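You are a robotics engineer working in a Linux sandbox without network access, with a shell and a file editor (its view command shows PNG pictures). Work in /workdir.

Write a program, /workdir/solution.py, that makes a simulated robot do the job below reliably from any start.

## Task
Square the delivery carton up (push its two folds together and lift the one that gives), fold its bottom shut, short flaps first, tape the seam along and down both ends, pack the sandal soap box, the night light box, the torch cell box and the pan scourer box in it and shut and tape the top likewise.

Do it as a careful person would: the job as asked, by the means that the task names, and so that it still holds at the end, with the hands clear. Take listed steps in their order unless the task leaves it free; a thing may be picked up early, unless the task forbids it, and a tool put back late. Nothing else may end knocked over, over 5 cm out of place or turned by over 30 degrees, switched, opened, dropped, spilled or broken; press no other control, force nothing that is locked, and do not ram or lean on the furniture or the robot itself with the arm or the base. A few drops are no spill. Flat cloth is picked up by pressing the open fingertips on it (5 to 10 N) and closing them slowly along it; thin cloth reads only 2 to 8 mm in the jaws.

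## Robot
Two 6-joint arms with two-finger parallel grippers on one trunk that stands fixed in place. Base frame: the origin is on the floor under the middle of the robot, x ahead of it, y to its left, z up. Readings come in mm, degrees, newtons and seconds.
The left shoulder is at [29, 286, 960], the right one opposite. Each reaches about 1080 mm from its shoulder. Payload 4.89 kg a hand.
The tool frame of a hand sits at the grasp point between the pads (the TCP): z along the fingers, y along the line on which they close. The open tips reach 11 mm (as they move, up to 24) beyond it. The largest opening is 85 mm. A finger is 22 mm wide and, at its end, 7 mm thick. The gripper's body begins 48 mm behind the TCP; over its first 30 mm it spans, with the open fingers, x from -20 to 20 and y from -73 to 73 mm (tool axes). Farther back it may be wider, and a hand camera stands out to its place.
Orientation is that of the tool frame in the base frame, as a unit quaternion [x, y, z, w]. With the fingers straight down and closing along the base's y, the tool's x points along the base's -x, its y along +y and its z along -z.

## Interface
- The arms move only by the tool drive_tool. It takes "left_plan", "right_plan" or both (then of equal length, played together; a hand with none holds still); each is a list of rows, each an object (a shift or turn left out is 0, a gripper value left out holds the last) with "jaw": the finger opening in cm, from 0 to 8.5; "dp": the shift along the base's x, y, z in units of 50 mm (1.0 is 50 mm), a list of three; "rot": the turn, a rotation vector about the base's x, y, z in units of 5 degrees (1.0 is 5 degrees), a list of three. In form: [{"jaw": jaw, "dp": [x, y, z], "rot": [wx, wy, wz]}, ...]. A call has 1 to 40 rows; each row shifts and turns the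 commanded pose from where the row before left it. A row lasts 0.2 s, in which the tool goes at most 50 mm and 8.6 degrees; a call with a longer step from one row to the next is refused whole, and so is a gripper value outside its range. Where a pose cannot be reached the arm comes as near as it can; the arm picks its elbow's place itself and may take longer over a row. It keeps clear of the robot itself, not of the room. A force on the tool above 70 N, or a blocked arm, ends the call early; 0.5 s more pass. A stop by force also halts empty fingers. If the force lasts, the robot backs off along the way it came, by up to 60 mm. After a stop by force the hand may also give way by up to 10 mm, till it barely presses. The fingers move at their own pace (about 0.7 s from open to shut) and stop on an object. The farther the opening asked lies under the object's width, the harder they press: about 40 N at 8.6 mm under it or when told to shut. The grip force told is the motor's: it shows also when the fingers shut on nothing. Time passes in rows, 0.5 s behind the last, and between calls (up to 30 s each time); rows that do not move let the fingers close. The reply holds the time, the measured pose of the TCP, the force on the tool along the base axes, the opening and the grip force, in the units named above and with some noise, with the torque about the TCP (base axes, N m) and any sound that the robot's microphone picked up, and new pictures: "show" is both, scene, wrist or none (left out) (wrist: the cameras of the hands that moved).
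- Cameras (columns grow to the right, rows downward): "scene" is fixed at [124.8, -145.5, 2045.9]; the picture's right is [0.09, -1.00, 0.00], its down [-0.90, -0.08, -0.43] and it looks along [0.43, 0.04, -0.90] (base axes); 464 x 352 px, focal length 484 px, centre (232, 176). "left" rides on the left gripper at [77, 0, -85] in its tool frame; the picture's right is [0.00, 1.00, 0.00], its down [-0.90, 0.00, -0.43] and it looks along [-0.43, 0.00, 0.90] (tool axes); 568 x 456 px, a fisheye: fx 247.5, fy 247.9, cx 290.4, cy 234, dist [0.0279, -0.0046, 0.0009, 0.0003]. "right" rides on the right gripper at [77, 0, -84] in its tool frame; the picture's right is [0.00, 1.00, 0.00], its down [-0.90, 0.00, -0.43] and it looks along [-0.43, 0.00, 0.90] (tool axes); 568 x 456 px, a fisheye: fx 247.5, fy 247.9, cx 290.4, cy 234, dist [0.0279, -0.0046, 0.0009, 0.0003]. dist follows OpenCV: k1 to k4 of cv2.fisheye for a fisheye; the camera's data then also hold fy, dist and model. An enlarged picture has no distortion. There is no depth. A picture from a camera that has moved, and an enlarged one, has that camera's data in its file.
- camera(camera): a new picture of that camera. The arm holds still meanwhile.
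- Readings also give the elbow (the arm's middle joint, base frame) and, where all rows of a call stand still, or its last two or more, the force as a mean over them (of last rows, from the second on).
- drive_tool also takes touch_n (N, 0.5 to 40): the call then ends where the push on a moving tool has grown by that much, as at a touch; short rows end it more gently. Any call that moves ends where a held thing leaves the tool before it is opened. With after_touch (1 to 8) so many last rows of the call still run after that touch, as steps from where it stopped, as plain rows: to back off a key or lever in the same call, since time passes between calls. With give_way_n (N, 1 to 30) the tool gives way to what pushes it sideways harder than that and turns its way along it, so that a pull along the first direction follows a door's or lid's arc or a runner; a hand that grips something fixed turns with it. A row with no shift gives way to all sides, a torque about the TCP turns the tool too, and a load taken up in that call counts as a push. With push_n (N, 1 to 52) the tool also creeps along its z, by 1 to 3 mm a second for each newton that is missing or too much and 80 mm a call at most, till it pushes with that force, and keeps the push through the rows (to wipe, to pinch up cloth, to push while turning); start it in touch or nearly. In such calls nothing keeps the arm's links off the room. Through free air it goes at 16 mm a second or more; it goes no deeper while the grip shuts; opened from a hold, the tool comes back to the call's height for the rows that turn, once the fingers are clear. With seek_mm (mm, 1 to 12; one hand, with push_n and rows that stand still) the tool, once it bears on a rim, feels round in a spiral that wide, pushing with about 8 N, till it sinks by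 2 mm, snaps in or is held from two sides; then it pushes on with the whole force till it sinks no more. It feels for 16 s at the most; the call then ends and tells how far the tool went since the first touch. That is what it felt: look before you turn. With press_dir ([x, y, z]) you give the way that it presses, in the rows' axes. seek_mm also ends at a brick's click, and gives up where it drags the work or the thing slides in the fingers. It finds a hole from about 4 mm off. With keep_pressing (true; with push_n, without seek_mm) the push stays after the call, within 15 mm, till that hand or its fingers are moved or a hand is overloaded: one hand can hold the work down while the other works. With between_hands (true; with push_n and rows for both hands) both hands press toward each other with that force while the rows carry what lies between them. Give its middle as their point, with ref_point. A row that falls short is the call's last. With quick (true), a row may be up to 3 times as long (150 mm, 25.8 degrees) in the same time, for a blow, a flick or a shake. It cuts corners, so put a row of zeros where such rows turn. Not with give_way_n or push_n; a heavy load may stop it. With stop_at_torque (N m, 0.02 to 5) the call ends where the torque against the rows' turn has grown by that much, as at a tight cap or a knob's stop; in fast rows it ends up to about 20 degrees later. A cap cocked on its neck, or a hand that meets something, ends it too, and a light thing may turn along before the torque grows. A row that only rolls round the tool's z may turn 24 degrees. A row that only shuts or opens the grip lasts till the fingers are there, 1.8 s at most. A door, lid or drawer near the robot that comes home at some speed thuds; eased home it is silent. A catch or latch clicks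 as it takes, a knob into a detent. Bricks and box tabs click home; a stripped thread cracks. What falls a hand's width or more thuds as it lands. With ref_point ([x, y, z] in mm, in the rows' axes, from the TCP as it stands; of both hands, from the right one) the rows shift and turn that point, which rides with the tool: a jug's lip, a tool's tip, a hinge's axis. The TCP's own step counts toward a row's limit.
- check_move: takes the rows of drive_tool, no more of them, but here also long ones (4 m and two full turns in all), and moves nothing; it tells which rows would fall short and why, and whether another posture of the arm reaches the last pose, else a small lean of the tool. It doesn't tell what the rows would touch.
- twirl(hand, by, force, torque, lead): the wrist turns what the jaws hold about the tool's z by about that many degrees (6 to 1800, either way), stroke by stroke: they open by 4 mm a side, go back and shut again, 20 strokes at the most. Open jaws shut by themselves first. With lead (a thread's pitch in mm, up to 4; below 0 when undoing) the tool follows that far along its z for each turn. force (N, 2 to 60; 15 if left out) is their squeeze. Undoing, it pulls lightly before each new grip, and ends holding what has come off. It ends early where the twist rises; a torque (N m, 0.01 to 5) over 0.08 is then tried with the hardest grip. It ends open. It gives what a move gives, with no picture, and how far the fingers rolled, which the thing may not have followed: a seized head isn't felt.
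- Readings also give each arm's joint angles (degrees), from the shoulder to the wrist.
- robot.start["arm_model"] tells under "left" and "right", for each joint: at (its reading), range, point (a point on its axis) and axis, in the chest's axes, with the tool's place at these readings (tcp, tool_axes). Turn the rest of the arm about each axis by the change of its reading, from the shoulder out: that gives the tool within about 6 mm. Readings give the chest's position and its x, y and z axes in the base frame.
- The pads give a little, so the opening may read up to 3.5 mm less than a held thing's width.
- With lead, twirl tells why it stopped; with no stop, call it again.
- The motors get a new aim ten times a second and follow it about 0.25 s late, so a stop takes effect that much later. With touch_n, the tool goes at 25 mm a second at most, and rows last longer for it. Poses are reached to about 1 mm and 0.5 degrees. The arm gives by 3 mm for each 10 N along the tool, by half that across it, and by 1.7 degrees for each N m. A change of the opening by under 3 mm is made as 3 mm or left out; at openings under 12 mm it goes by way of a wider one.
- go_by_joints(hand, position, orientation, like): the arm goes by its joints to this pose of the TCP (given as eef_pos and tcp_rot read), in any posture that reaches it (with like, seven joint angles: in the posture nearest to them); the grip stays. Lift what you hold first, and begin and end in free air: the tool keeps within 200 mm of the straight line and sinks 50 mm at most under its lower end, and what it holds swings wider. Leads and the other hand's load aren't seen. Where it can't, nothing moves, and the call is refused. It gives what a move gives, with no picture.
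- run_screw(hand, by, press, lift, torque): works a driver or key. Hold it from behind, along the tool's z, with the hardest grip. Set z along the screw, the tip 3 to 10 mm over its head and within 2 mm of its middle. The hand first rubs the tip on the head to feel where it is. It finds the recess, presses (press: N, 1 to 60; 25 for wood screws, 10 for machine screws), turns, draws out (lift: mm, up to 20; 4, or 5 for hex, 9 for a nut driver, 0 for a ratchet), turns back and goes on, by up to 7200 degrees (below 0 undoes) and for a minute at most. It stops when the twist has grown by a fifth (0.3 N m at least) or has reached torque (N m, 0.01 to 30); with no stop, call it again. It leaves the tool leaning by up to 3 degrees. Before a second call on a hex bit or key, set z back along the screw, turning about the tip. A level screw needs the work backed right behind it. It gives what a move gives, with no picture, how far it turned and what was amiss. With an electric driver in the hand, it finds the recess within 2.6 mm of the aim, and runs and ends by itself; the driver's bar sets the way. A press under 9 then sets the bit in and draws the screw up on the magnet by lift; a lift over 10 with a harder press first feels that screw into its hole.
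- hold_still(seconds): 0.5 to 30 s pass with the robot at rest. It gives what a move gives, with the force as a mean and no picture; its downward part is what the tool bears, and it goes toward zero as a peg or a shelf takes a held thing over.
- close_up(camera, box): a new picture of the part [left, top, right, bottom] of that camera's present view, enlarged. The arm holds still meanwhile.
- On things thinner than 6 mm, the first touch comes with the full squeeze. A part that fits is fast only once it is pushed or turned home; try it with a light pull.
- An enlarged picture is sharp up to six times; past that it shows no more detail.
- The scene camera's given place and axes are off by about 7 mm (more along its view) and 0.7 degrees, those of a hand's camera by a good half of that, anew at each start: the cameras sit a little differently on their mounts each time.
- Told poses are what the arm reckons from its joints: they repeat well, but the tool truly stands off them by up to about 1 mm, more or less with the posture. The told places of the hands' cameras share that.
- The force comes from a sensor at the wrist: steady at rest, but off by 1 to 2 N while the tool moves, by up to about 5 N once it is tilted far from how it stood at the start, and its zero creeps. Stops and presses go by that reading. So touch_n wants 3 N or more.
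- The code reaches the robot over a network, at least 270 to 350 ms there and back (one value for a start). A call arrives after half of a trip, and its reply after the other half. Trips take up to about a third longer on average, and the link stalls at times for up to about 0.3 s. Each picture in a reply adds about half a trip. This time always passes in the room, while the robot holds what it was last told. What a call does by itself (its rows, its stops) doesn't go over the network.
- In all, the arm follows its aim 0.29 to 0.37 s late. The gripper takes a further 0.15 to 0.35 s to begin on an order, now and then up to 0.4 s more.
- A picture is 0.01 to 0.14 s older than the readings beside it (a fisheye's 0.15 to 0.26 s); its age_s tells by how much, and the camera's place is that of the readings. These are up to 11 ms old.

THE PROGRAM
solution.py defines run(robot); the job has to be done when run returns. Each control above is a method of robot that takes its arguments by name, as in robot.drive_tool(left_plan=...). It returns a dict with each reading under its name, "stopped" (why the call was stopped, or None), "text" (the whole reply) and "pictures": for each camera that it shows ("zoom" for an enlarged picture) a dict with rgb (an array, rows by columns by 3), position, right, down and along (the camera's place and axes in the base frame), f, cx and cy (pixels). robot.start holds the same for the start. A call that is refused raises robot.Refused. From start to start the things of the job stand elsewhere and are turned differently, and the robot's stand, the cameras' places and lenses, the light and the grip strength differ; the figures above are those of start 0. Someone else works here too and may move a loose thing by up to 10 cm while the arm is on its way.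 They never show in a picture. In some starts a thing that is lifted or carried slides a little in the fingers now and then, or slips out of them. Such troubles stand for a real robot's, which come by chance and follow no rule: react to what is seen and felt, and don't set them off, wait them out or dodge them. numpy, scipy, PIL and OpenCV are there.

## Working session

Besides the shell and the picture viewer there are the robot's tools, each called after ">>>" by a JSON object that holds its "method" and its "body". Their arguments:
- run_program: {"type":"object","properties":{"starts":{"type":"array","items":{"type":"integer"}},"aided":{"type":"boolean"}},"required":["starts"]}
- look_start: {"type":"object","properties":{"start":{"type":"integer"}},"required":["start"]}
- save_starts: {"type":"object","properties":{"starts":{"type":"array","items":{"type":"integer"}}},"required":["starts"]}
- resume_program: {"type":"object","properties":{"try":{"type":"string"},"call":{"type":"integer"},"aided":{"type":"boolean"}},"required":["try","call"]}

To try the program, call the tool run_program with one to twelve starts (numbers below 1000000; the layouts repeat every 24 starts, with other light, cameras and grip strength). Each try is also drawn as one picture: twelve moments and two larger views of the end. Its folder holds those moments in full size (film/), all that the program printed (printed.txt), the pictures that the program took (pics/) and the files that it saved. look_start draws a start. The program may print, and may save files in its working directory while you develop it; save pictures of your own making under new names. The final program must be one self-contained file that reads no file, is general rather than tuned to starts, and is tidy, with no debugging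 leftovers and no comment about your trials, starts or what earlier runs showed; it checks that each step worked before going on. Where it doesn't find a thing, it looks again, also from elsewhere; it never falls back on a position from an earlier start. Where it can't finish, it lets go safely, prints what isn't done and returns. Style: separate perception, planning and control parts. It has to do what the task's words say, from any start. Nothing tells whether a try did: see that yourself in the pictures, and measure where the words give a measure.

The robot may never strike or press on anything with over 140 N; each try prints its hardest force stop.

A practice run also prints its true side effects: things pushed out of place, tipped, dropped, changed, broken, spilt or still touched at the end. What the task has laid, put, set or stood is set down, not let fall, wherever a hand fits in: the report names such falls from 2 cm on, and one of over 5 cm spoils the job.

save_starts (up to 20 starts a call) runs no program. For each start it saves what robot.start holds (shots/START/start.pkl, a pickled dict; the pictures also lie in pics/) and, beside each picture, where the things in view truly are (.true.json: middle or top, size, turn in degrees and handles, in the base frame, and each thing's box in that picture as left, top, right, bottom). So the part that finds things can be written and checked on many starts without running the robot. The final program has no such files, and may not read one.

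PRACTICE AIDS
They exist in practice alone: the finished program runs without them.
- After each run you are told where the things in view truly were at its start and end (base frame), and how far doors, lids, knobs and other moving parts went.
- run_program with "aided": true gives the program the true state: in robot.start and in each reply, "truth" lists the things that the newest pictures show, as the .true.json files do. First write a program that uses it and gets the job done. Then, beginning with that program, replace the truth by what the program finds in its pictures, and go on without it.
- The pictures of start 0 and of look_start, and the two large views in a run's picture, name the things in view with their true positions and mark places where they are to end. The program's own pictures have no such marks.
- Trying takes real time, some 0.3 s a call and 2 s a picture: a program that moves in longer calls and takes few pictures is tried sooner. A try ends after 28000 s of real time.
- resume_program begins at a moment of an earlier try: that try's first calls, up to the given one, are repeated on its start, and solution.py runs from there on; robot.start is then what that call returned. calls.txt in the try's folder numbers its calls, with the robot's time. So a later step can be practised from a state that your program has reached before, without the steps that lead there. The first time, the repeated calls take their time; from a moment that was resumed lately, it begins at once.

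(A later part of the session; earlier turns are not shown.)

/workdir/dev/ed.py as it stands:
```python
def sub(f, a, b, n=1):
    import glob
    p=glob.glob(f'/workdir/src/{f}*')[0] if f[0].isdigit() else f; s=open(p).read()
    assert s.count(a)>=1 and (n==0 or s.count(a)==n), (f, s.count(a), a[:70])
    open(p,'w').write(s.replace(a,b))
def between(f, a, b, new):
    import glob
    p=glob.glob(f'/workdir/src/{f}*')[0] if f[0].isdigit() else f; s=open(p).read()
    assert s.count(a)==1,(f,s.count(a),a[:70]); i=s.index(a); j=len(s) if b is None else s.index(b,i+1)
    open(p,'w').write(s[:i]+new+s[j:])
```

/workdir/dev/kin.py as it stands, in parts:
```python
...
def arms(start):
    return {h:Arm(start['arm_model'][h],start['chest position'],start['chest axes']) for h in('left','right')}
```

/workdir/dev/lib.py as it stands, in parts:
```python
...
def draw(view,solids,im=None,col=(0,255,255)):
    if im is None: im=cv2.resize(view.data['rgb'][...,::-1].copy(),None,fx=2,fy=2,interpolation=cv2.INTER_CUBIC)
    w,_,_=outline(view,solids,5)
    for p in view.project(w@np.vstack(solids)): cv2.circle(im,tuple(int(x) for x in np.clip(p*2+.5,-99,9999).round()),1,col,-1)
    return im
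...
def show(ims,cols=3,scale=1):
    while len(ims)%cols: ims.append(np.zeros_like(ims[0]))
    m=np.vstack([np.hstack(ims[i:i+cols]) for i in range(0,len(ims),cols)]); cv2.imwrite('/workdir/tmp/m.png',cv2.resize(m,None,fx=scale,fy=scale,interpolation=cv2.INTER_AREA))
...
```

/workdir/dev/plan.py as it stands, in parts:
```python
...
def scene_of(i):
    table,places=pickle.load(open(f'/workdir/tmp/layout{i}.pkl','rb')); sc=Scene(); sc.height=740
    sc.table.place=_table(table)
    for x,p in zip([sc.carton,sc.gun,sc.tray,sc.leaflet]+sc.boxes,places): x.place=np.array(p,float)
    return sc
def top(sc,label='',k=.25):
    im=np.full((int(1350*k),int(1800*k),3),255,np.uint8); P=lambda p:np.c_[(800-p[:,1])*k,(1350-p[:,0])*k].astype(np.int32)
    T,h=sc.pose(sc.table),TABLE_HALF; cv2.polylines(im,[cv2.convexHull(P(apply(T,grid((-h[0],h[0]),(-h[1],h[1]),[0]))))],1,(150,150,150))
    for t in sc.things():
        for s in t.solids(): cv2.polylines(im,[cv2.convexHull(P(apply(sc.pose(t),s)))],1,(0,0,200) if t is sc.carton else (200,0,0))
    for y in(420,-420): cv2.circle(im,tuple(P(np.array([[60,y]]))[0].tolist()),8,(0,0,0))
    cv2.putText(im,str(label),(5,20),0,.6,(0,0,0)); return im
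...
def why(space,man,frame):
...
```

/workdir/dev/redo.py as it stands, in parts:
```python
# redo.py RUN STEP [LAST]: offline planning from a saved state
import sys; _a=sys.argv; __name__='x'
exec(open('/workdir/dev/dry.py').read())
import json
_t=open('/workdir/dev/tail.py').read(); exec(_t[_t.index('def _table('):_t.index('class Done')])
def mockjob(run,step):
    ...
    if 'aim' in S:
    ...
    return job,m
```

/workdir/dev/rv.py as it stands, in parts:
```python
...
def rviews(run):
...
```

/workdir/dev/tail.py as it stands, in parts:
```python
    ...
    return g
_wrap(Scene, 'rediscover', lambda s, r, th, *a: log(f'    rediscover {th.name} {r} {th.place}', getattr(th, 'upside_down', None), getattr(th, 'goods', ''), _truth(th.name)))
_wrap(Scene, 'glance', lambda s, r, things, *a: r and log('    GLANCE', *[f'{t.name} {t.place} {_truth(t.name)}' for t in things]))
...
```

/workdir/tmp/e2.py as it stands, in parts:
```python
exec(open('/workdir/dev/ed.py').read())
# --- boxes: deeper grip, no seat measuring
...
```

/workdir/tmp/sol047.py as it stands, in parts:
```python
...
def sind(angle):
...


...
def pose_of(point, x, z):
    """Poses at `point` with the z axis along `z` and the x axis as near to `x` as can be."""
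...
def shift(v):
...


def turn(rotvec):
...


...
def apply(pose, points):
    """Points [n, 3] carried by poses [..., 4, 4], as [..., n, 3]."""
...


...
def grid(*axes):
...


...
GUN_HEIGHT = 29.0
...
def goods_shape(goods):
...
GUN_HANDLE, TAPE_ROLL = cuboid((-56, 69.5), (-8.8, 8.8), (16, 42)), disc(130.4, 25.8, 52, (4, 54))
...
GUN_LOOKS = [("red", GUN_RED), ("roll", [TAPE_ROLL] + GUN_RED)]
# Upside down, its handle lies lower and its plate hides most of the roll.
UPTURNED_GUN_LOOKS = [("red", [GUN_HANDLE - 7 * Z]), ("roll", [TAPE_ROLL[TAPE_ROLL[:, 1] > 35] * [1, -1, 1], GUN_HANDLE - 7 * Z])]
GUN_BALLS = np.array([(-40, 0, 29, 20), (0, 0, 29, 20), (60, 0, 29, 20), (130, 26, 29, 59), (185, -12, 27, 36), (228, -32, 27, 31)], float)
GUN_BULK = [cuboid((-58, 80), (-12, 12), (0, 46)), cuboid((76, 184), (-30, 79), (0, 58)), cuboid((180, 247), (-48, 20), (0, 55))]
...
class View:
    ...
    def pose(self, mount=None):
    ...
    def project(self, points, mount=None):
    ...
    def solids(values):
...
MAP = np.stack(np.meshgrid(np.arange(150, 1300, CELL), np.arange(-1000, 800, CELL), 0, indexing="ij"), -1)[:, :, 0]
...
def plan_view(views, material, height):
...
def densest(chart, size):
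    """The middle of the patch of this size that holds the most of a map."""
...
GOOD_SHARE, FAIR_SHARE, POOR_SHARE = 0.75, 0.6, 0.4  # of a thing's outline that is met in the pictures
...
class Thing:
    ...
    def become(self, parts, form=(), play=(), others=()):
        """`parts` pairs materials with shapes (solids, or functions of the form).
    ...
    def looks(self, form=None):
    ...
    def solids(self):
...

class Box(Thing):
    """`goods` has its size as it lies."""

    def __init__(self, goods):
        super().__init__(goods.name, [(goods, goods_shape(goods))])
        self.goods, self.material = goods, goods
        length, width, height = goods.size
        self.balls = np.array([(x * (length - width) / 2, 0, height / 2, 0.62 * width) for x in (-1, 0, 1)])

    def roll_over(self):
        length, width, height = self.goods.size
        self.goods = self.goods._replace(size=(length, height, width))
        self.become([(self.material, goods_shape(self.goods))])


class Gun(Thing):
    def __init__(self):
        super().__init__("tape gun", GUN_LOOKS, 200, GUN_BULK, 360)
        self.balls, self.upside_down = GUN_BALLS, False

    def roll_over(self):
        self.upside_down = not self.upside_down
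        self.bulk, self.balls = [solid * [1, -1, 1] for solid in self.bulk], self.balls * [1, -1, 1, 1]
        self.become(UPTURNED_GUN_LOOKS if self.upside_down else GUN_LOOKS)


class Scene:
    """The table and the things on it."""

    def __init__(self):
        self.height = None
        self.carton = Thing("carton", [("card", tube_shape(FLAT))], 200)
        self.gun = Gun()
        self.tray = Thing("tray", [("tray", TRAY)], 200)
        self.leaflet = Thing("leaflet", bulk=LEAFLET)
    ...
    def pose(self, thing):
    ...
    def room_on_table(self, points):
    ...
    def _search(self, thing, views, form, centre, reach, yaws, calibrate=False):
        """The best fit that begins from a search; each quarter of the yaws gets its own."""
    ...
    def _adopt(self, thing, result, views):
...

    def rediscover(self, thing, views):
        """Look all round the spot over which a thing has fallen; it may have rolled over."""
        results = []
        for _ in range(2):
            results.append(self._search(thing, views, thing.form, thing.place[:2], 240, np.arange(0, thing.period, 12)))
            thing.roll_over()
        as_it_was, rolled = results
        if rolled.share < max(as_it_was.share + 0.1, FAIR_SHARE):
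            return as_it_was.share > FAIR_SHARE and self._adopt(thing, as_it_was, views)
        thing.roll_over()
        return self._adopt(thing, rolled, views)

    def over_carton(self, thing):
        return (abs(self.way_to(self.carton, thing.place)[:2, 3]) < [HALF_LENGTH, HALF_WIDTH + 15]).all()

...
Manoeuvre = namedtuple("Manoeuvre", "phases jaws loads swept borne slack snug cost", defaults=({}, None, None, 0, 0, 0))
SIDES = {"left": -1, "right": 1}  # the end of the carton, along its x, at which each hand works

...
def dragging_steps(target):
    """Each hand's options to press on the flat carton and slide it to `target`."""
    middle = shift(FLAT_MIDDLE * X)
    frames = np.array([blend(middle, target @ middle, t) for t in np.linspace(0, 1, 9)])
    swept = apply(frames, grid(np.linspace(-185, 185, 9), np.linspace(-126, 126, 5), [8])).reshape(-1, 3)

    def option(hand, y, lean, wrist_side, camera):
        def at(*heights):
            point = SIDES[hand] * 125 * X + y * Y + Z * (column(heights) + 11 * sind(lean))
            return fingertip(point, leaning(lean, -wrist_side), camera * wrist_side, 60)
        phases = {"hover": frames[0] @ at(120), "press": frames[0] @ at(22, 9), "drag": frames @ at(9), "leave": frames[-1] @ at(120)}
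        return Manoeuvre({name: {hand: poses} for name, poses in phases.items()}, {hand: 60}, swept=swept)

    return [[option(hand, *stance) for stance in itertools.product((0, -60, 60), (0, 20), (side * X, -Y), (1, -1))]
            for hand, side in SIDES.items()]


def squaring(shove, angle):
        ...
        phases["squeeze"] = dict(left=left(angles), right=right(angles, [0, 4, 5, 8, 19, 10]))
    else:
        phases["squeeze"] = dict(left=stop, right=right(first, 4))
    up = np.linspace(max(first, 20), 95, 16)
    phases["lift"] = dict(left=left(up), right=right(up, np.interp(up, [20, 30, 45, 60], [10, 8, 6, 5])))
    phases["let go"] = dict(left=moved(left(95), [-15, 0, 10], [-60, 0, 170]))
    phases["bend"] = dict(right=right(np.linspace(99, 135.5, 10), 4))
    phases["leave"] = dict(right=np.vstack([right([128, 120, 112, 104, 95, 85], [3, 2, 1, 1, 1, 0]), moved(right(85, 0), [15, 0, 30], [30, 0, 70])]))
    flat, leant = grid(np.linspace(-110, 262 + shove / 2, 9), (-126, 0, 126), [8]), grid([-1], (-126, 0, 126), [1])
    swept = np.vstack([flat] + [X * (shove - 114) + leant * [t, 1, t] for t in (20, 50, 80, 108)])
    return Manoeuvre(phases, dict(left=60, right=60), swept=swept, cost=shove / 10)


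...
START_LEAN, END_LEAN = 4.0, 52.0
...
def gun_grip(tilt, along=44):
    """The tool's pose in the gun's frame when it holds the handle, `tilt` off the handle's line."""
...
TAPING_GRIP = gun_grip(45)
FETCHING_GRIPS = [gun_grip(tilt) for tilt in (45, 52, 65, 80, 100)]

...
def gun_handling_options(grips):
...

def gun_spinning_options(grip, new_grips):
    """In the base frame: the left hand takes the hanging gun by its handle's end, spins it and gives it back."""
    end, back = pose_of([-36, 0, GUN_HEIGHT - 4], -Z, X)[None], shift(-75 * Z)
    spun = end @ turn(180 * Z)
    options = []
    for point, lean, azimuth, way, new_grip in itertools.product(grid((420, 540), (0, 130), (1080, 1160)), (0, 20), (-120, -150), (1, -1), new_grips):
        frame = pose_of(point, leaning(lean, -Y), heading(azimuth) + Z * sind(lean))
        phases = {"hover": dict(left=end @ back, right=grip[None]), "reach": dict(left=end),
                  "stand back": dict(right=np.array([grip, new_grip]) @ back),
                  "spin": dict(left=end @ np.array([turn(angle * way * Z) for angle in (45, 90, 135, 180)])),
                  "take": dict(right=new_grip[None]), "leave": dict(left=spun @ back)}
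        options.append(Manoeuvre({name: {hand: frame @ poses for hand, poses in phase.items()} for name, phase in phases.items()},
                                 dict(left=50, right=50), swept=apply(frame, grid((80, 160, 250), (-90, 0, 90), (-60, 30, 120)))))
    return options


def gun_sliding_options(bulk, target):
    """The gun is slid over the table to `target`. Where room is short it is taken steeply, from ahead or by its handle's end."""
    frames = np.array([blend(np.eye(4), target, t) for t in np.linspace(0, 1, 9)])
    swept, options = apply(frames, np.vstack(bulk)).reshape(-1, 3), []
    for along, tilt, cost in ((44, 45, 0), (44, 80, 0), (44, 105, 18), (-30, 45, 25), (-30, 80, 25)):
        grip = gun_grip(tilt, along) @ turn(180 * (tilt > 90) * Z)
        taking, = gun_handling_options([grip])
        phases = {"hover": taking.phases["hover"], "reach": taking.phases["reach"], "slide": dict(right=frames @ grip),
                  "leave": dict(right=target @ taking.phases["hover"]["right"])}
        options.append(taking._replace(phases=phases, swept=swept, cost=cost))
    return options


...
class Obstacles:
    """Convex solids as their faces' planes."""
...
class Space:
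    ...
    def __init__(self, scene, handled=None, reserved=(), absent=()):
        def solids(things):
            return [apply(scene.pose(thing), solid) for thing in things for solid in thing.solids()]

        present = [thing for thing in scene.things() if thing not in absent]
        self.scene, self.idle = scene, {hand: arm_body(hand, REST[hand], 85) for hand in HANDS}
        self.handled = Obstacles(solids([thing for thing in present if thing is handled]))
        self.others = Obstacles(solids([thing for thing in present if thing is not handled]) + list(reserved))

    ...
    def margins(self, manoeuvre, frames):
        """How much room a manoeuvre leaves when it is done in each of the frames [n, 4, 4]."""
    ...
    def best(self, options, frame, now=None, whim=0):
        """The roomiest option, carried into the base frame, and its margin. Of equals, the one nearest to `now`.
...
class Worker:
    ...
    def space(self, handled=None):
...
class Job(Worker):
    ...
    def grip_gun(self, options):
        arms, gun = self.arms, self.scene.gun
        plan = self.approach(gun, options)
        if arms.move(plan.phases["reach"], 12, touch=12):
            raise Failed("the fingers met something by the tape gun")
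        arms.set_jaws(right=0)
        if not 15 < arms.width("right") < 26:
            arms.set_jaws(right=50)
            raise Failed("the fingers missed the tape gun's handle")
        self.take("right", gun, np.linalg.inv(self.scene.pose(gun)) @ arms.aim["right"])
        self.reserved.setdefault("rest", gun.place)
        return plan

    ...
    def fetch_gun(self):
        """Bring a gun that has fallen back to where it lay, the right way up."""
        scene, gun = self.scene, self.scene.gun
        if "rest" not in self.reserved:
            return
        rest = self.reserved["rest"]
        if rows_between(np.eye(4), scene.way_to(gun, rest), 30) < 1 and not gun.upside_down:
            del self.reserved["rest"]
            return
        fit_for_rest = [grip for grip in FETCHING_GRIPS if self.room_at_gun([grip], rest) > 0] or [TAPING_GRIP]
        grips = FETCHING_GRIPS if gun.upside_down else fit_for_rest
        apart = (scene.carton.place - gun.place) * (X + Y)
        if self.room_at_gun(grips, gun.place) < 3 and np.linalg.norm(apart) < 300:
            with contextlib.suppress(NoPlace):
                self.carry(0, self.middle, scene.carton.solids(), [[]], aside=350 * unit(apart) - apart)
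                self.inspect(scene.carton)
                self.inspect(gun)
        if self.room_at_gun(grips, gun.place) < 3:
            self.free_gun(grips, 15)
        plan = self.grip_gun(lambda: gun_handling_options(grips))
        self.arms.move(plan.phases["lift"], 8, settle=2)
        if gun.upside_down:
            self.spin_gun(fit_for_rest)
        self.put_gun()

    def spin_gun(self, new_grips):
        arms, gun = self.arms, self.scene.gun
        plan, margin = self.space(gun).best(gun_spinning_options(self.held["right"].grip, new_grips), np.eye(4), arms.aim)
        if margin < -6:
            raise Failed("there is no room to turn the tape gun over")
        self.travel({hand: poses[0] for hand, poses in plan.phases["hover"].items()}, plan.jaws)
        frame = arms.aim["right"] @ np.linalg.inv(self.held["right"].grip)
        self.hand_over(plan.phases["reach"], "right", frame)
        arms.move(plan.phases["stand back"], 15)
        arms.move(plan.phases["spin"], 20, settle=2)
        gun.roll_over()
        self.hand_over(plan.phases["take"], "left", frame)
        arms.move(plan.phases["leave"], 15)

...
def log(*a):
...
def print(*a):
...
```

```bash
cd /workdir && cat > tmp/v.py <<'EOF'
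exec(open('/workdir/dev/rv.py').read())
A=rviews('047_start51'); B=rviews('047_start59')
g=lambda v:cv2.resize(v.data['rgb'][...,::-1].copy(),None,fx=1.5,fy=1.5,interpolation=cv2.INTER_CUBIC)
show([g(A[421]),g(A[423]),g(B[309]),g(B[311])],2)
EOF
python3 tmp/v.py
```

```text
(no output)
```

View /workdir/tmp/m.png

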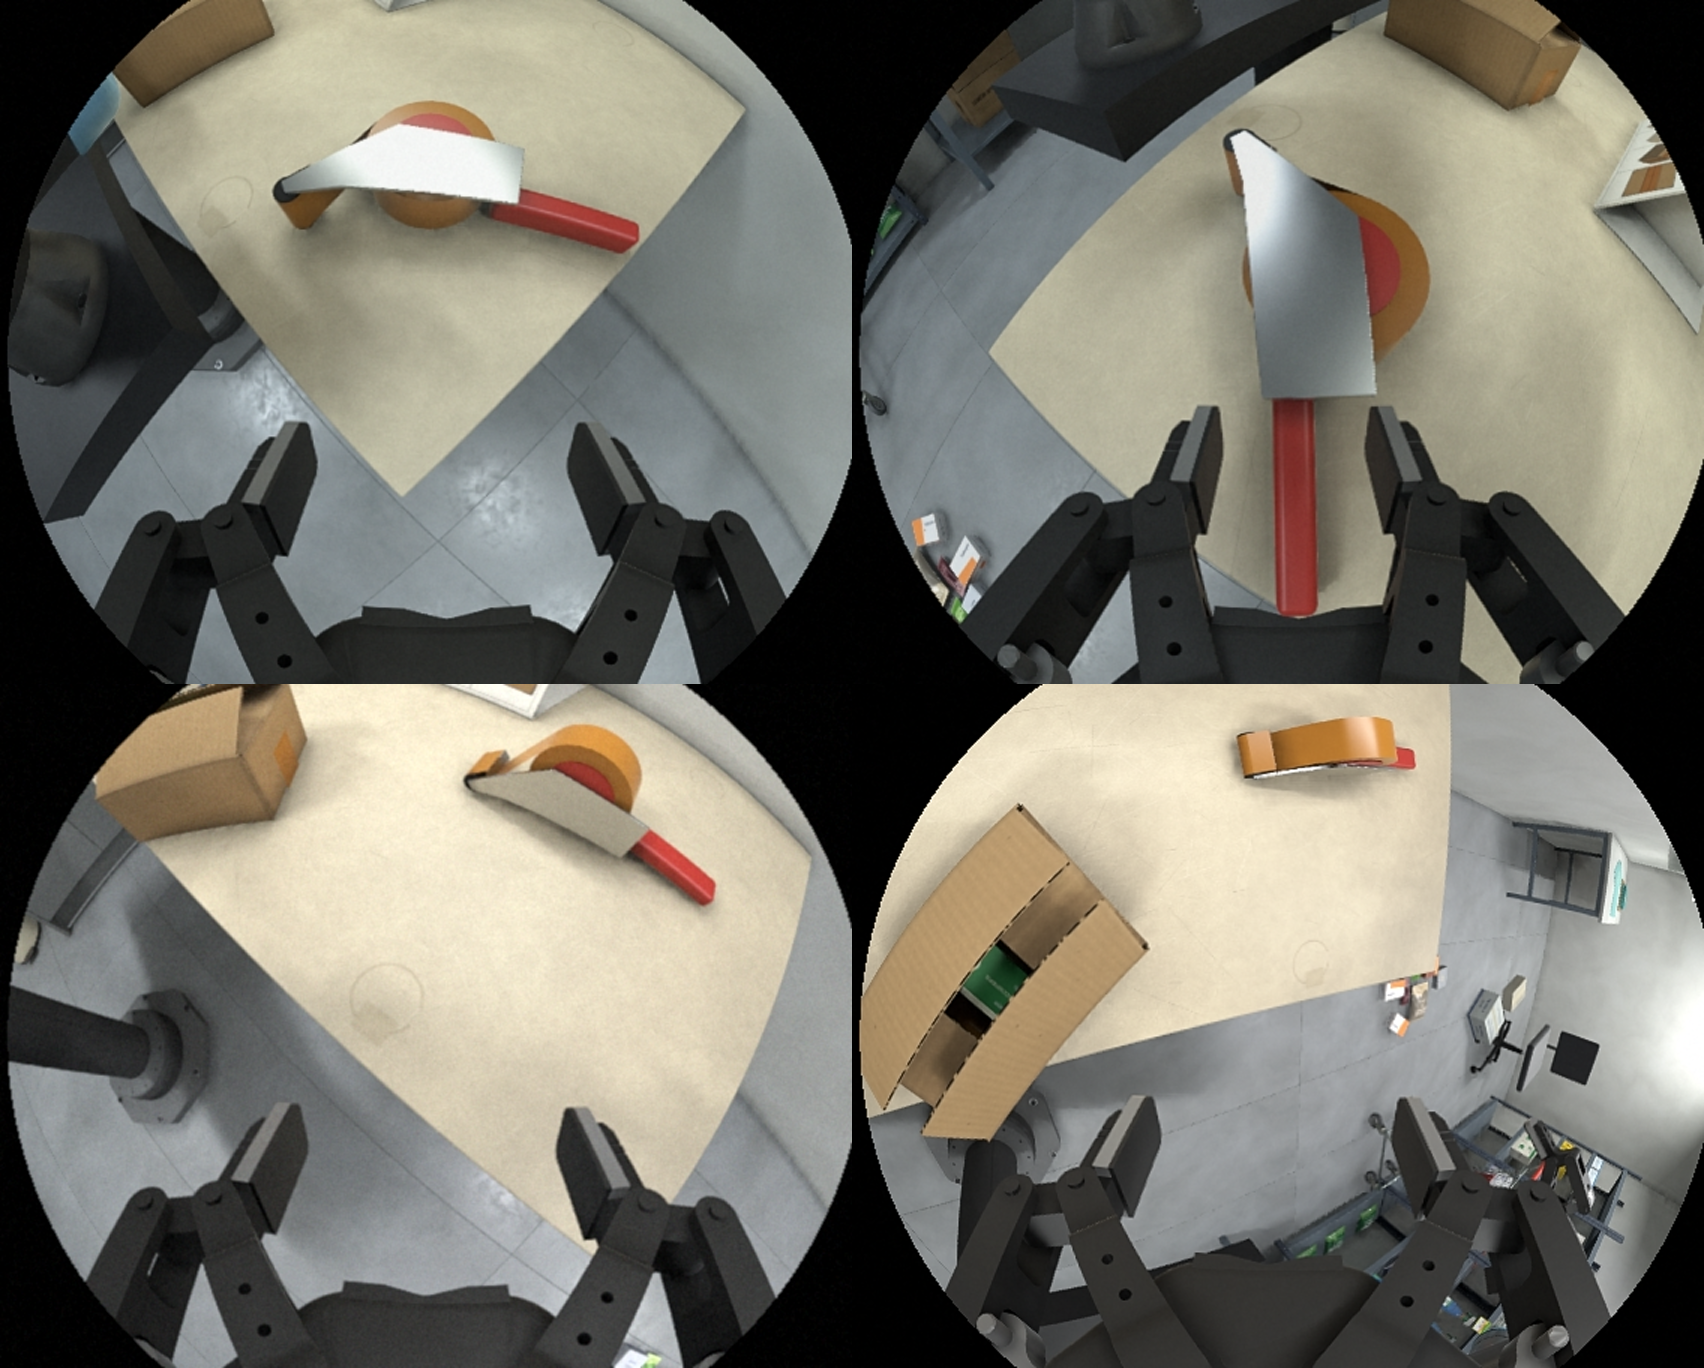

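```bash
cd /workdir
grep -n "tape gun\|^==\|place for\|PRINT\|GLANCE" runs/047_start64/log.txt | cut -c1-190 | head -40; sed -n 1,30p dev/redo.py
```

```text
1:== 0 find the things (call 0, t 0)
15:    discover tape gun True [ 985.4 -511.7   47.2] 
26:      tape gun [ 985.7 -511.9   47.2] TRUE [ 986. -511.  769.   47.] 
35:== 1 make the tape gun ready (call 16, t 47)
36:== 2 square the carton up (call 16, t 47)
37:    place for carton [ 823.4 -214.3  -80. ]
56:    place for carton [ 799.5 -251.5  -70. ]
62:    locate tape gun [1026.4 -558.9   60.7] share 0.88 moved 82.8 spread [0.8 0.6 0.5] TRUE [1026. -559.  769.   60.]
67:    GLANCE tape gun [1026.4 -558.9   60.7] TRUE [1026. -559.  769.   60.] tray [655.   83.9  39.2] TRUE [655.  82. 747.  39.] torch cell box [635.5 117.2  41. ] TRUE [634. 115. 758.  41.]
107:== 3 stand the carton up (call 56, t 172)
108:    place for carton [ 742.3 -212.5  -80. ]
114:    locate tape gun [1011.3 -554.3   54.4] share 0.28 moved 25.5 spread [2.2 1.2 1.1] TRUE [1026. -559.  769.   60.]
135:== 4 fold the bottom shut (call 72, t 231)
170:== 5 tape the bottom (call 94, t 309)
171:PRINT Could not tape the bottom: there is no place to work on the tape gun
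176:== 5 tape the bottom (call 98, t 322)
177:PRINT Could not tape the bottom: there is no place to work on the tape gun
179:== 5 tape the bottom (call 99, t 325)
180:PRINT Could not tape the bottom: there is no place to work on the tape gun
182:== 5 tape the bottom (call 100, t 327)
183:    place for tape gun [1006.4 -558.9   45.7]
187:    locate tape gun [1026.7 -561.5   60.9] share 0.65 moved 2.9 spread [0.5 0.6 0.3] TRUE [1026. -559.  769.   60.]
194:PRINT Could not tape the bottom: there is no room to work on the tape gun
200:PRINT Not done: tape the bottom; lay the carton on its side; set the carton on its bottom; open the top; pack the torch cell box; pack the sandal soap box; pack the night light box; pack
# redo.py RUN STEP [LAST]: offline planning from a saved state
import sys; _a=sys.argv; __name__='x'
exec(open('/workdir/dev/dry.py').read())
import json
_t=open('/workdir/dev/tail.py').read(); exec(_t[_t.index('def _table('):_t.index('class Done')])
def mockjob(run,step):
    S=json.load(open(f'/workdir/runs/{run}/state.json'))[str(step)]
    m=Mock(pickle.load(open('/workdir/shots/1/start.pkl','rb'))); job=m.job=Job(m); _restore(job,S); sc=job.scene; m.step='x'
    if 'aim' in S:
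        for h in HANDS: m.c[h]=np.array(S['aim'][h]); job.arms.aim[h]=np.array(S['aim'][h]); m.w[h]=S['jaw'][h]
    sc.follow=lambda *a:0; sc.confirm=lambda *a:True; job.look=list; job.arms.press_down=lambda h,f,u: job.arms.nudge(3,**{h:-6*Z})
    return job,m
```

```bash
cd /workdir && sed -n 38,62p runs/047_start64/log.txt | grep -v " cam " | cut -c1-170; cat > tmp/v.py <<'EOF'
exec(open('/workdir/dev/rv.py').read())
job,m=mockjob('047_start64',5); sc=job.scene; g=sc.gun; sp=job.space(g)
for o in gun_sliding_options(g.bulk,np.eye(4))+gun_handling_options(FETCHING_GRIPS): print(round(sp.margins(o,sc.pose(g)[None])[0]),why(sp,o,sc.pose(g)))
show([top(sc,64,.5),top(scene_of(16),16,.5)],2)
EOF
python3 tmp/v.py | cut -c1-200
```

```text
  17 t57 travel:1704 r26 L[ 789.4 -114.7  881.2] F[0.5 0.1 1.9] w60/0 R[ 919.9 -335.7  877.7] F[ 0.4 -0.7 -0.9] w60/0 
    locate carton [ 817.9 -162.1  -59.5] share 0.94 moved 1.5 spread [0.4 0.3 0.1] TRUE [ 818. -163.  742.  -59.]
    confirm 1.5413841042073362 [ 817.9 -162.1  -59.5] []
    locate torch cell box [635.5 117.2  41. ] share 0.00 moved 0.0 spread [25. 25. 12.] TRUE [634. 115. 758.  41.]
    locate night light box [677.1  49.5  37.8] share 0.00 moved 0.0 spread [25. 25. 12.] TRUE [677.  50. 762.  37.]
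    locate pan scourer box [578.4 172.   36. ] share 0.00 moved 0.0 spread [25. 25. 12.] TRUE [578. 171. 763.  36.]
  20 t61 make_room:1897 r4 L[ 790.1 -113.6  783.8] F[-0.2  0.3  2.1] w60/0 R[ 919.  -334.5  780.4] F[-0.4 -0.2 -1.3] w60/0 
  21 t64 make_room:1898 r8 L[ 790.  -113.6  772.1] F[ 0.2 -0.6  5.1] w60/0 R[ 919.  -334.5  770.3] F[-1.1  0.4  4.9] w60/1 
  22 t65 make_room:1899 r3 L[ 789.8 -113.6  770.7] F[ 0.6 -0.9  5.5] w60/0 
  23 t67 make_room:1899 r3 L[ 789.7 -113.5  769.8] F[ 0.3 -0.8  6. ] w60/1 
  24 t71 make_room:1900 r17 L[ 813.9 -158.3  770.3] F[0.1 2.7 5. ] w60/1 R[ 858.8 -410.6  770.9] F[0.6 1.8 5.7] w60/1 
  25 t73 make_room:1901 r5 L[ 814.2 -159.2  882. ] F[0.6 0.3 1.7] w60/0 R[ 857.8 -411.7  878.5] F[ 0.5 -0.2 -0.2] w60/0 
  26 t77 travel:1704 r12 L[ 683.4 -243.8  947.6] F[0.7 0.1 2.6] w85/0 R[ 781.1 -343.1  991.4] F[ 0.3  0.  -1.7] w85/0 
    locate carton [ 828.1 -209.   -76.9] share 0.97 moved 11.9 spread [0.3 0.3 0.2] TRUE [ 828. -209.  742.  -77.]
    place for carton [ 799.5 -251.5  -70. ]
  29 t85 travel:1704 r13 L[ 814.9 -154.1  880.8] F[-0.2  0.   1.2] w60/0 R[ 873.7 -403.6  878.3] F[-0.3 -0.1 -0.9] w60/0 
    locate carton [ 828.  -208.3  -77. ] share 0.96 moved 0.9 spread [0.4 0.3 0.1] TRUE [ 828. -209.  742.  -77.]
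    confirm 0.9322466243440858 [ 828.  -208.6  -77. ] []
    locate tape gun [1026.4 -558.9   60.7] share 0.88 moved 82.8 spread [0.8 0.6 0.5] TRUE [1026. -559.  769.   60.]
-48 {'rroom': (-48, 'hover'), 'r:tape gu': (5, 'slide')}
-57 {'rroom': (-60, 'reach'), 'r:tape gu': (5, 'slide')}
-101 {'rroom': (-104, 'reach'), 'r:tape gu': (5, 'slide')}
-5 {'rroom': (-6, 'reach'), 'r:tape gu': (5, 'slide')}
-48 {'rroom': (-48, 'hover'), 'r:tape gu': (5, 'slide')}
-48 {'rroom': (-48, 'hover'), 'r:tape gu': (5, 'reach')}
-48 {'rroom': (-48, 'hover'), 'r:tape gu': (5, 'reach')}
-48 {'rroom': (-48, 'hover'), 'r:tape gu': (5, 'reach')}
-70 {'rroom': (-70, 'lift'), 'r:tape gu': (5, 'reach')}
-105 {'rroom': (-105, 'lift'), 'r:tape gu': (5, 'reach')}
```

View /workdir/tmp/m.png

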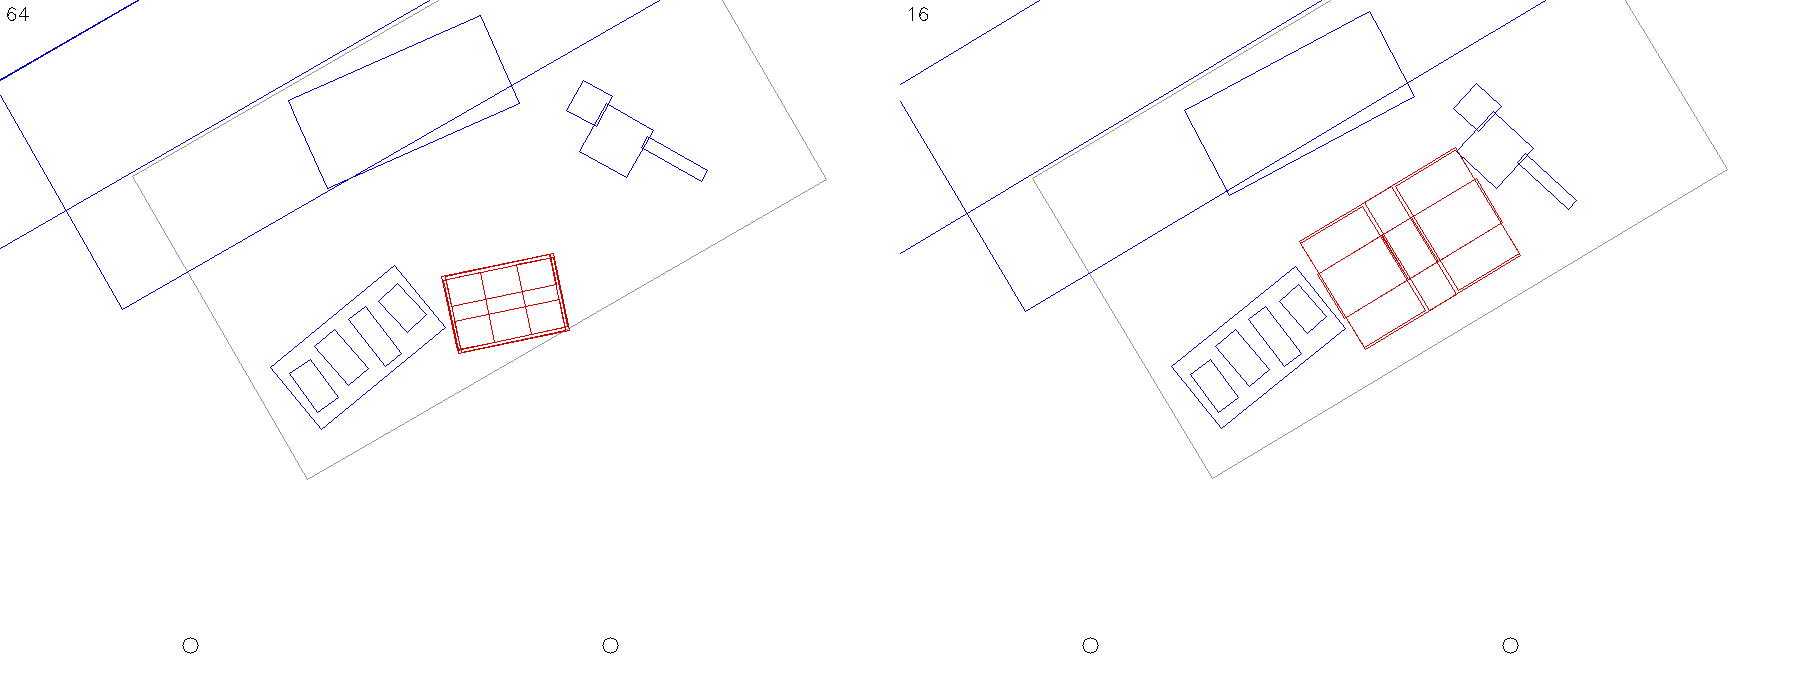

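```bash
cd /workdir && cat > tmp/e.py <<'EOF'
exec(open('/workdir/dev/ed.py').read())
sub('55','''        def solids(things):
            return [apply(scene.pose(thing), solid) for thing in things for solid in thing.solids()]
''','''        def solids(things):
            return [apply(scene.pose(thing), solid) for thing in things for solid in thing.solids()]

        def rooted(solid):
            return np.vstack([solid, solid[solid[:, 2] < scene.height + 1] - 2 * ROOT * Z])
''')
sub('55','''Obstacles(solids([thing for thing in present if thing is not handled]) + list(reserved))''',
'''Obstacles(map(rooted, solids([thing for thing in present if thing is not handled]) + list(reserved)))''')
sub('50','''SIDES = {"left"''','''ROOT = 50  # things count as reaching on under the table, where what is slid into them cuts deep
SIDES = {"left"''')
sub('50','np.linspace(-126, 126, 5), [8])','np.linspace(-126, 126, 7), [-ROOT])')
sub('50','(-126, 0, 126), [8])','np.linspace(-126, 126, 7), [-ROOT])')
sub('50','''    flat, leant = grid(np.linspace(-110, 262 + shove / 2, 9), np.linspace(-126, 126, 7), [-ROOT]), grid([-1], (-126, 0, 126), [1])
''','''    across = np.linspace(-126, 126, 7)
    flat, leant = grid(np.linspace(-110, 262 + shove / 2, 9), across, [-ROOT]), grid([-1], across, [1])
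''')
sub('50','''apply(frames, np.vstack(bulk)).reshape(-1, 3), []''','''apply(frames, np.vstack(bulk) * (X + Y) - ROOT * Z).reshape(-1, 3), []''')
sub('50','''(-30, 45, 25), (-30, 80, 25)):''','''(-30, 45, 25), (-30, 80, 25), (-35, 28, 28)):''')
sub('50','''((44, 45, 0), (44, 80, 0), (44, 105, 18),''','''((32, 45, 0), (32, 80, 0), (32, 105, 18),''')
# postures
between('30','# Upside down, its handle lies lower','GUN_BALLS =','''# After a fall it may lie rolled about its handle, by one of these angles, so that its plate hides most of the roll.
ROLLED_GUN_LOOKS = [("red", [GUN_HANDLE]), ("roll", [TAPE_ROLL[TAPE_ROLL[:, 1] > 35], GUN_HANDLE])]
GUN_AXES = {roll: shift(height * Z) @ turn(-pitch * Y) for roll, height, pitch in ((0, GUN_HEIGHT, 0), (180, 21.5, 3), (90, 18, 9))}
''')
between('45','class Box(Thing):','class Scene:','''class Box(Thing):
    """`goods` has its size as it lies: flat, or rolled onto its side."""
    rolls = (0, 90)

    def __init__(self, goods):
        super().__init__(goods.name)
        self.material = goods
        self.lie(0)

    def lie(self, roll):
        length, *section = self.material.size
        width, height = section[::-1] if roll else section
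        self.roll, self.goods = roll, self.material._replace(size=(length, width, height))
        self.balls = np.array([(x * (length - section[0]) / 2, 0, height / 2, 0.62 * section[0]) for x in (-1, 0, 1)])
        self.become([(self.material, goods_shape(self.goods))])


class Gun(Thing):
    rolls = tuple(GUN_AXES)

    def __init__(self):
        super().__init__("tape gun", size=200, period=360)
        self.lie(0)

    def lie(self, roll):
        pose = GUN_AXES[roll] @ turn(roll * X) @ np.linalg.inv(GUN_AXES[0])
        self.roll, self.bulk = roll, [apply(pose, solid) for solid in GUN_BULK]
        self.balls = np.column_stack([apply(pose, GUN_BALLS[:, :3]), GUN_BALLS[:, 3]])
        self.become([(material, [apply(pose, solid) for solid in solids]) for material, solids in (ROLLED_GUN_LOOKS if roll else GUN_LOOKS)])


''')
between('45','    def rediscover(self','    def over_carton','''    def rediscover(self, thing, views):
        """Look for a thing that has fallen and may have rolled over: a box round the spot, the gun anywhere."""
        centre, reach, former, results = thing.place[:2], 240, thing.roll, {}
        if thing is self.gun:
            centre, reach = densest(plan_view(views, "red", self.height + 30) * (self.room_on_table(MAP) > -20), 100), 168
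        for roll in thing.rolls:
            thing.lie(roll)
            results[roll] = self._search(thing, views, thing.form, centre, reach, np.arange(0, thing.period, 12))
        roll = max(results, key=lambda roll: results[roll].share + 0.1 * (roll == 0))
        found = results[roll].share > FAIR_SHARE
        thing.lie(roll if found else former)
        return found and self._adopt(thing, results[roll], views)

''')
sub('50','''FETCHING_GRIPS = [gun_grip(tilt) for tilt in (45, 52, 65, 80, 100)]''','''FETCHING_GRIPS = [gun_grip(tilt, 32) for tilt in (45, 52, 65, 80, 100)]  # clear of the plate, however the gun lies''')
between('50','def gun_spinning_options','    options = []\n    for point, lean','''def gun_spinning_options(grip, roll, new_grips):
    """In the base frame: the left hand takes the hanging gun by its handle's end, undoes its `roll` and gives it back."""
    end, back = pose_of([-36, 0, GUN_HEIGHT], -Z, X)[None], shift(-75 * Z)
    spun = end @ turn(-roll * Z)
''')
sub('50','''    for point, lean, azimuth, way, new_grip in itertools.product(grid((420, 540), (0, 130), (1080, 1160)), (0, 20), (-120, -150), (1, -1), new_grips):''',
'''    points, spins = grid((420, 540), (0, 130), (1080, 1160)), (-roll, 360 - roll)
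    for point, lean, azimuth, spin, new_grip in itertools.product(points, (0, 20), (-120, -150), spins, new_grips):''')
sub('50','''[turn(angle * way * Z) for angle in (45, 90, 135, 180)]''','''[turn(angle * Z) for angle in np.linspace(0, spin, 5)]''')
sub('70','''< 1 and not gun.upside_down:''','''< 1 and not gun.roll:''')
sub('70','''FETCHING_GRIPS if gun.upside_down else''','''FETCHING_GRIPS if gun.roll else''')
sub('70','''        if gun.upside_down:
''','''        if gun.roll:
''')
sub('70','''        plan, margin = self.space(gun).best(gun_spinning_options(self.held["right"].grip, new_grips), np.eye(4), arms.aim)''',
'''        grip = GUN_AXES[0] @ np.linalg.inv(GUN_AXES[gun.roll]) @ self.held["right"].grip
        plan, margin = self.space(gun).best(gun_spinning_options(grip, gun.roll, new_grips), np.eye(4), arms.aim)''')
sub('70','''frame = arms.aim["right"] @ np.linalg.inv(self.held["right"].grip)''','''frame = arms.aim["right"] @ np.linalg.inv(grip)''')
sub('70','gun.roll_over()','gun.lie(0)')
sub('70','''if not 15 < arms.width("right") < 26:''','''if not 15 < arms.width("right") < 26 + 8 * sind(gun.roll):''')
EOF
python3 tmp/e.py; sed -i "s/getattr(th, 'upside_down', None)/th.roll/" dev/tail.py; grep -n "upside_down\|roll_over" -r src dev/*.py; for r in 042_start43 046_start24 046_start26 046_start27 046_start32 046_start33 046_start35 046_start36 046_start40 046_start43 046_start44 046_start46 047_start51 047_start59 047_start63; do echo $r $(grep "rediscover tape" runs/$r/log.txt | head -1 | cut -c1-130); done
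```

```text
042_start43
046_start24
046_start26
046_start27
046_start32 rediscover tape gun False [ 719.2 -222.8 -34.1] False TRUE [ 983. -470. 772. 129.]
046_start33 rediscover tape gun False [ 757.1 -292. -53.3] False TRUE [ 973. -584. 772. 124.]
046_start35
046_start36
046_start40 rediscover tape gun False [ 885.4 -350.1 -40.9] False TRUE [1203. -547. 772. 152.]
046_start43 rediscover tape gun True [1045.2 -473.5 177.3] True TRUE [1046. -475. 761. 177.]
046_start44
046_start46 rediscover tape gun True [ 963.6 -277.6 87.6] False TRUE [ 963. -277. 769. 87.]
047_start51 rediscover tape gun True [ 463.2 -710.3 123.7] True TRUE [ 463. -708. 761. 125.]
047_start59 rediscover tape gun False [ 837.2 -481.1 54.7] False TRUE [1059. -614. 758. 114.]
047_start63 rediscover tape gun True [ 565.2 -700.8 111.6] False TRUE [ 565. -701. 769. 111.]
```

```bash
cd /workdir && cat > tmp/e.py <<'EOF'
exec(open('/workdir/dev/ed.py').read())
sub('30','''GUN_AXES = {roll: shift(height * Z) @ turn(-pitch * Y) for roll, height, pitch in ((0, GUN_HEIGHT, 0), (180, 21.5, 3), (90, 18, 9))}''',
'''GUN_AXES = {roll: shift(height * Z) @ turn(-pitch * Y)
            for roll, height, pitch in ((0, GUN_HEIGHT, 0), (90, 18, 9), (180, 21.5, 3), (270, 32, 21))}''')
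EOF
python3 tmp/e.py; cat > dev/fallen.py <<'EOF'
exec(open('/workdir/dev/rv.py').read())
ims=[]
for run in _a[1:]:
    V=rviews(run); job,m=mockjob(run,5); sc=job.scene; g=sc.gun
    L=[l for l in open(f'/workdir/runs/{run}/log.txt')]; k=[i for i,l in enumerate(L) if 'rediscover tape' in l][0]; k0=[i for i,l in enumerate(L[:k]) if 'note_fall' in l][-1]
    views=[V[int(l.split()[0])] for l in L[k0:k] if ' cam ' in l]
    S=sc._search; sc._search=lambda *a:(lambda r:(print('   ',g.roll,r.values,'%.2f'%r.share),r)[1])(S(*a))
    t=time.time(); ok=sc.rediscover(g,views); print(run,ok,g.roll,g.place,L[k].split('TRUE')[1].strip(),'%.0fs'%(time.time()-t))
    for v in views[:3]:
        sol=[apply(sc.pose(g),s) for _,ss in g.looks() for s in ss]; im=draw(v,sol); im=draw(v,[apply(sc.pose(g),s) for s in g.bulk],im,(255,0,0)); c=(v.project(apply(sc.pose(g),np.array([[100.,0,30]])))[0]*2).astype(int)
        ims.append(cv2.getRectSubPix(im,(480,400),(float(c[0]),float(c[1]))))
show(ims,3)
EOF
OMP_NUM_THREADS=1 python3 dev/fallen.py 047_start51 047_start59 046_start32 046_start40
```

```text
    0 [ 467.3 -723.3  302.7] 0.37
    90 [ 471.3 -719.5  128.2] 0.53
    180 [ 463.8 -710.8  124. ] 0.69
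    270 [ 459.1 -717.3  137. ] 0.42
047_start51 True 180 [ 463.8 -710.8  124. ] [ 463. -708.  761.  125.] 6s
    0 [1051.  -641.2  102.6] 0.35
    90 [1057.7 -612.1  116.4] 0.69
    180 [1055.2 -611.7  104.4] 0.49
    270 [1044.4 -624.7  134.7] 0.60
047_start59 True 90 [1057.7 -612.1  116.4] [1059. -614.  758.  114.] 6s
    0 [ 924.  -236.3  248.2] 0.12
    90 [ 892.5 -337.    82. ] 0.15
    180 [ 919.7 -384.3  321.7] 0.17
    270 [ 885.5 -345.8  253.6] 0.11
046_start32 False 0 [ 661.5 -548.9    7.7] [ 983. -470.  772.  129.] 4s
    0 [1223.1 -566.7  126.7] 0.39
    90 [1124.4 -506.7  170.4] 0.35
    180 [1113.1 -506.9  -13.4] 0.26
    270 [1203.5 -546.2  152.7] 0.62
046_start40 True 270 [1203.5 -546.2  152.7] [1203. -547.  772.  152.] 6s
```

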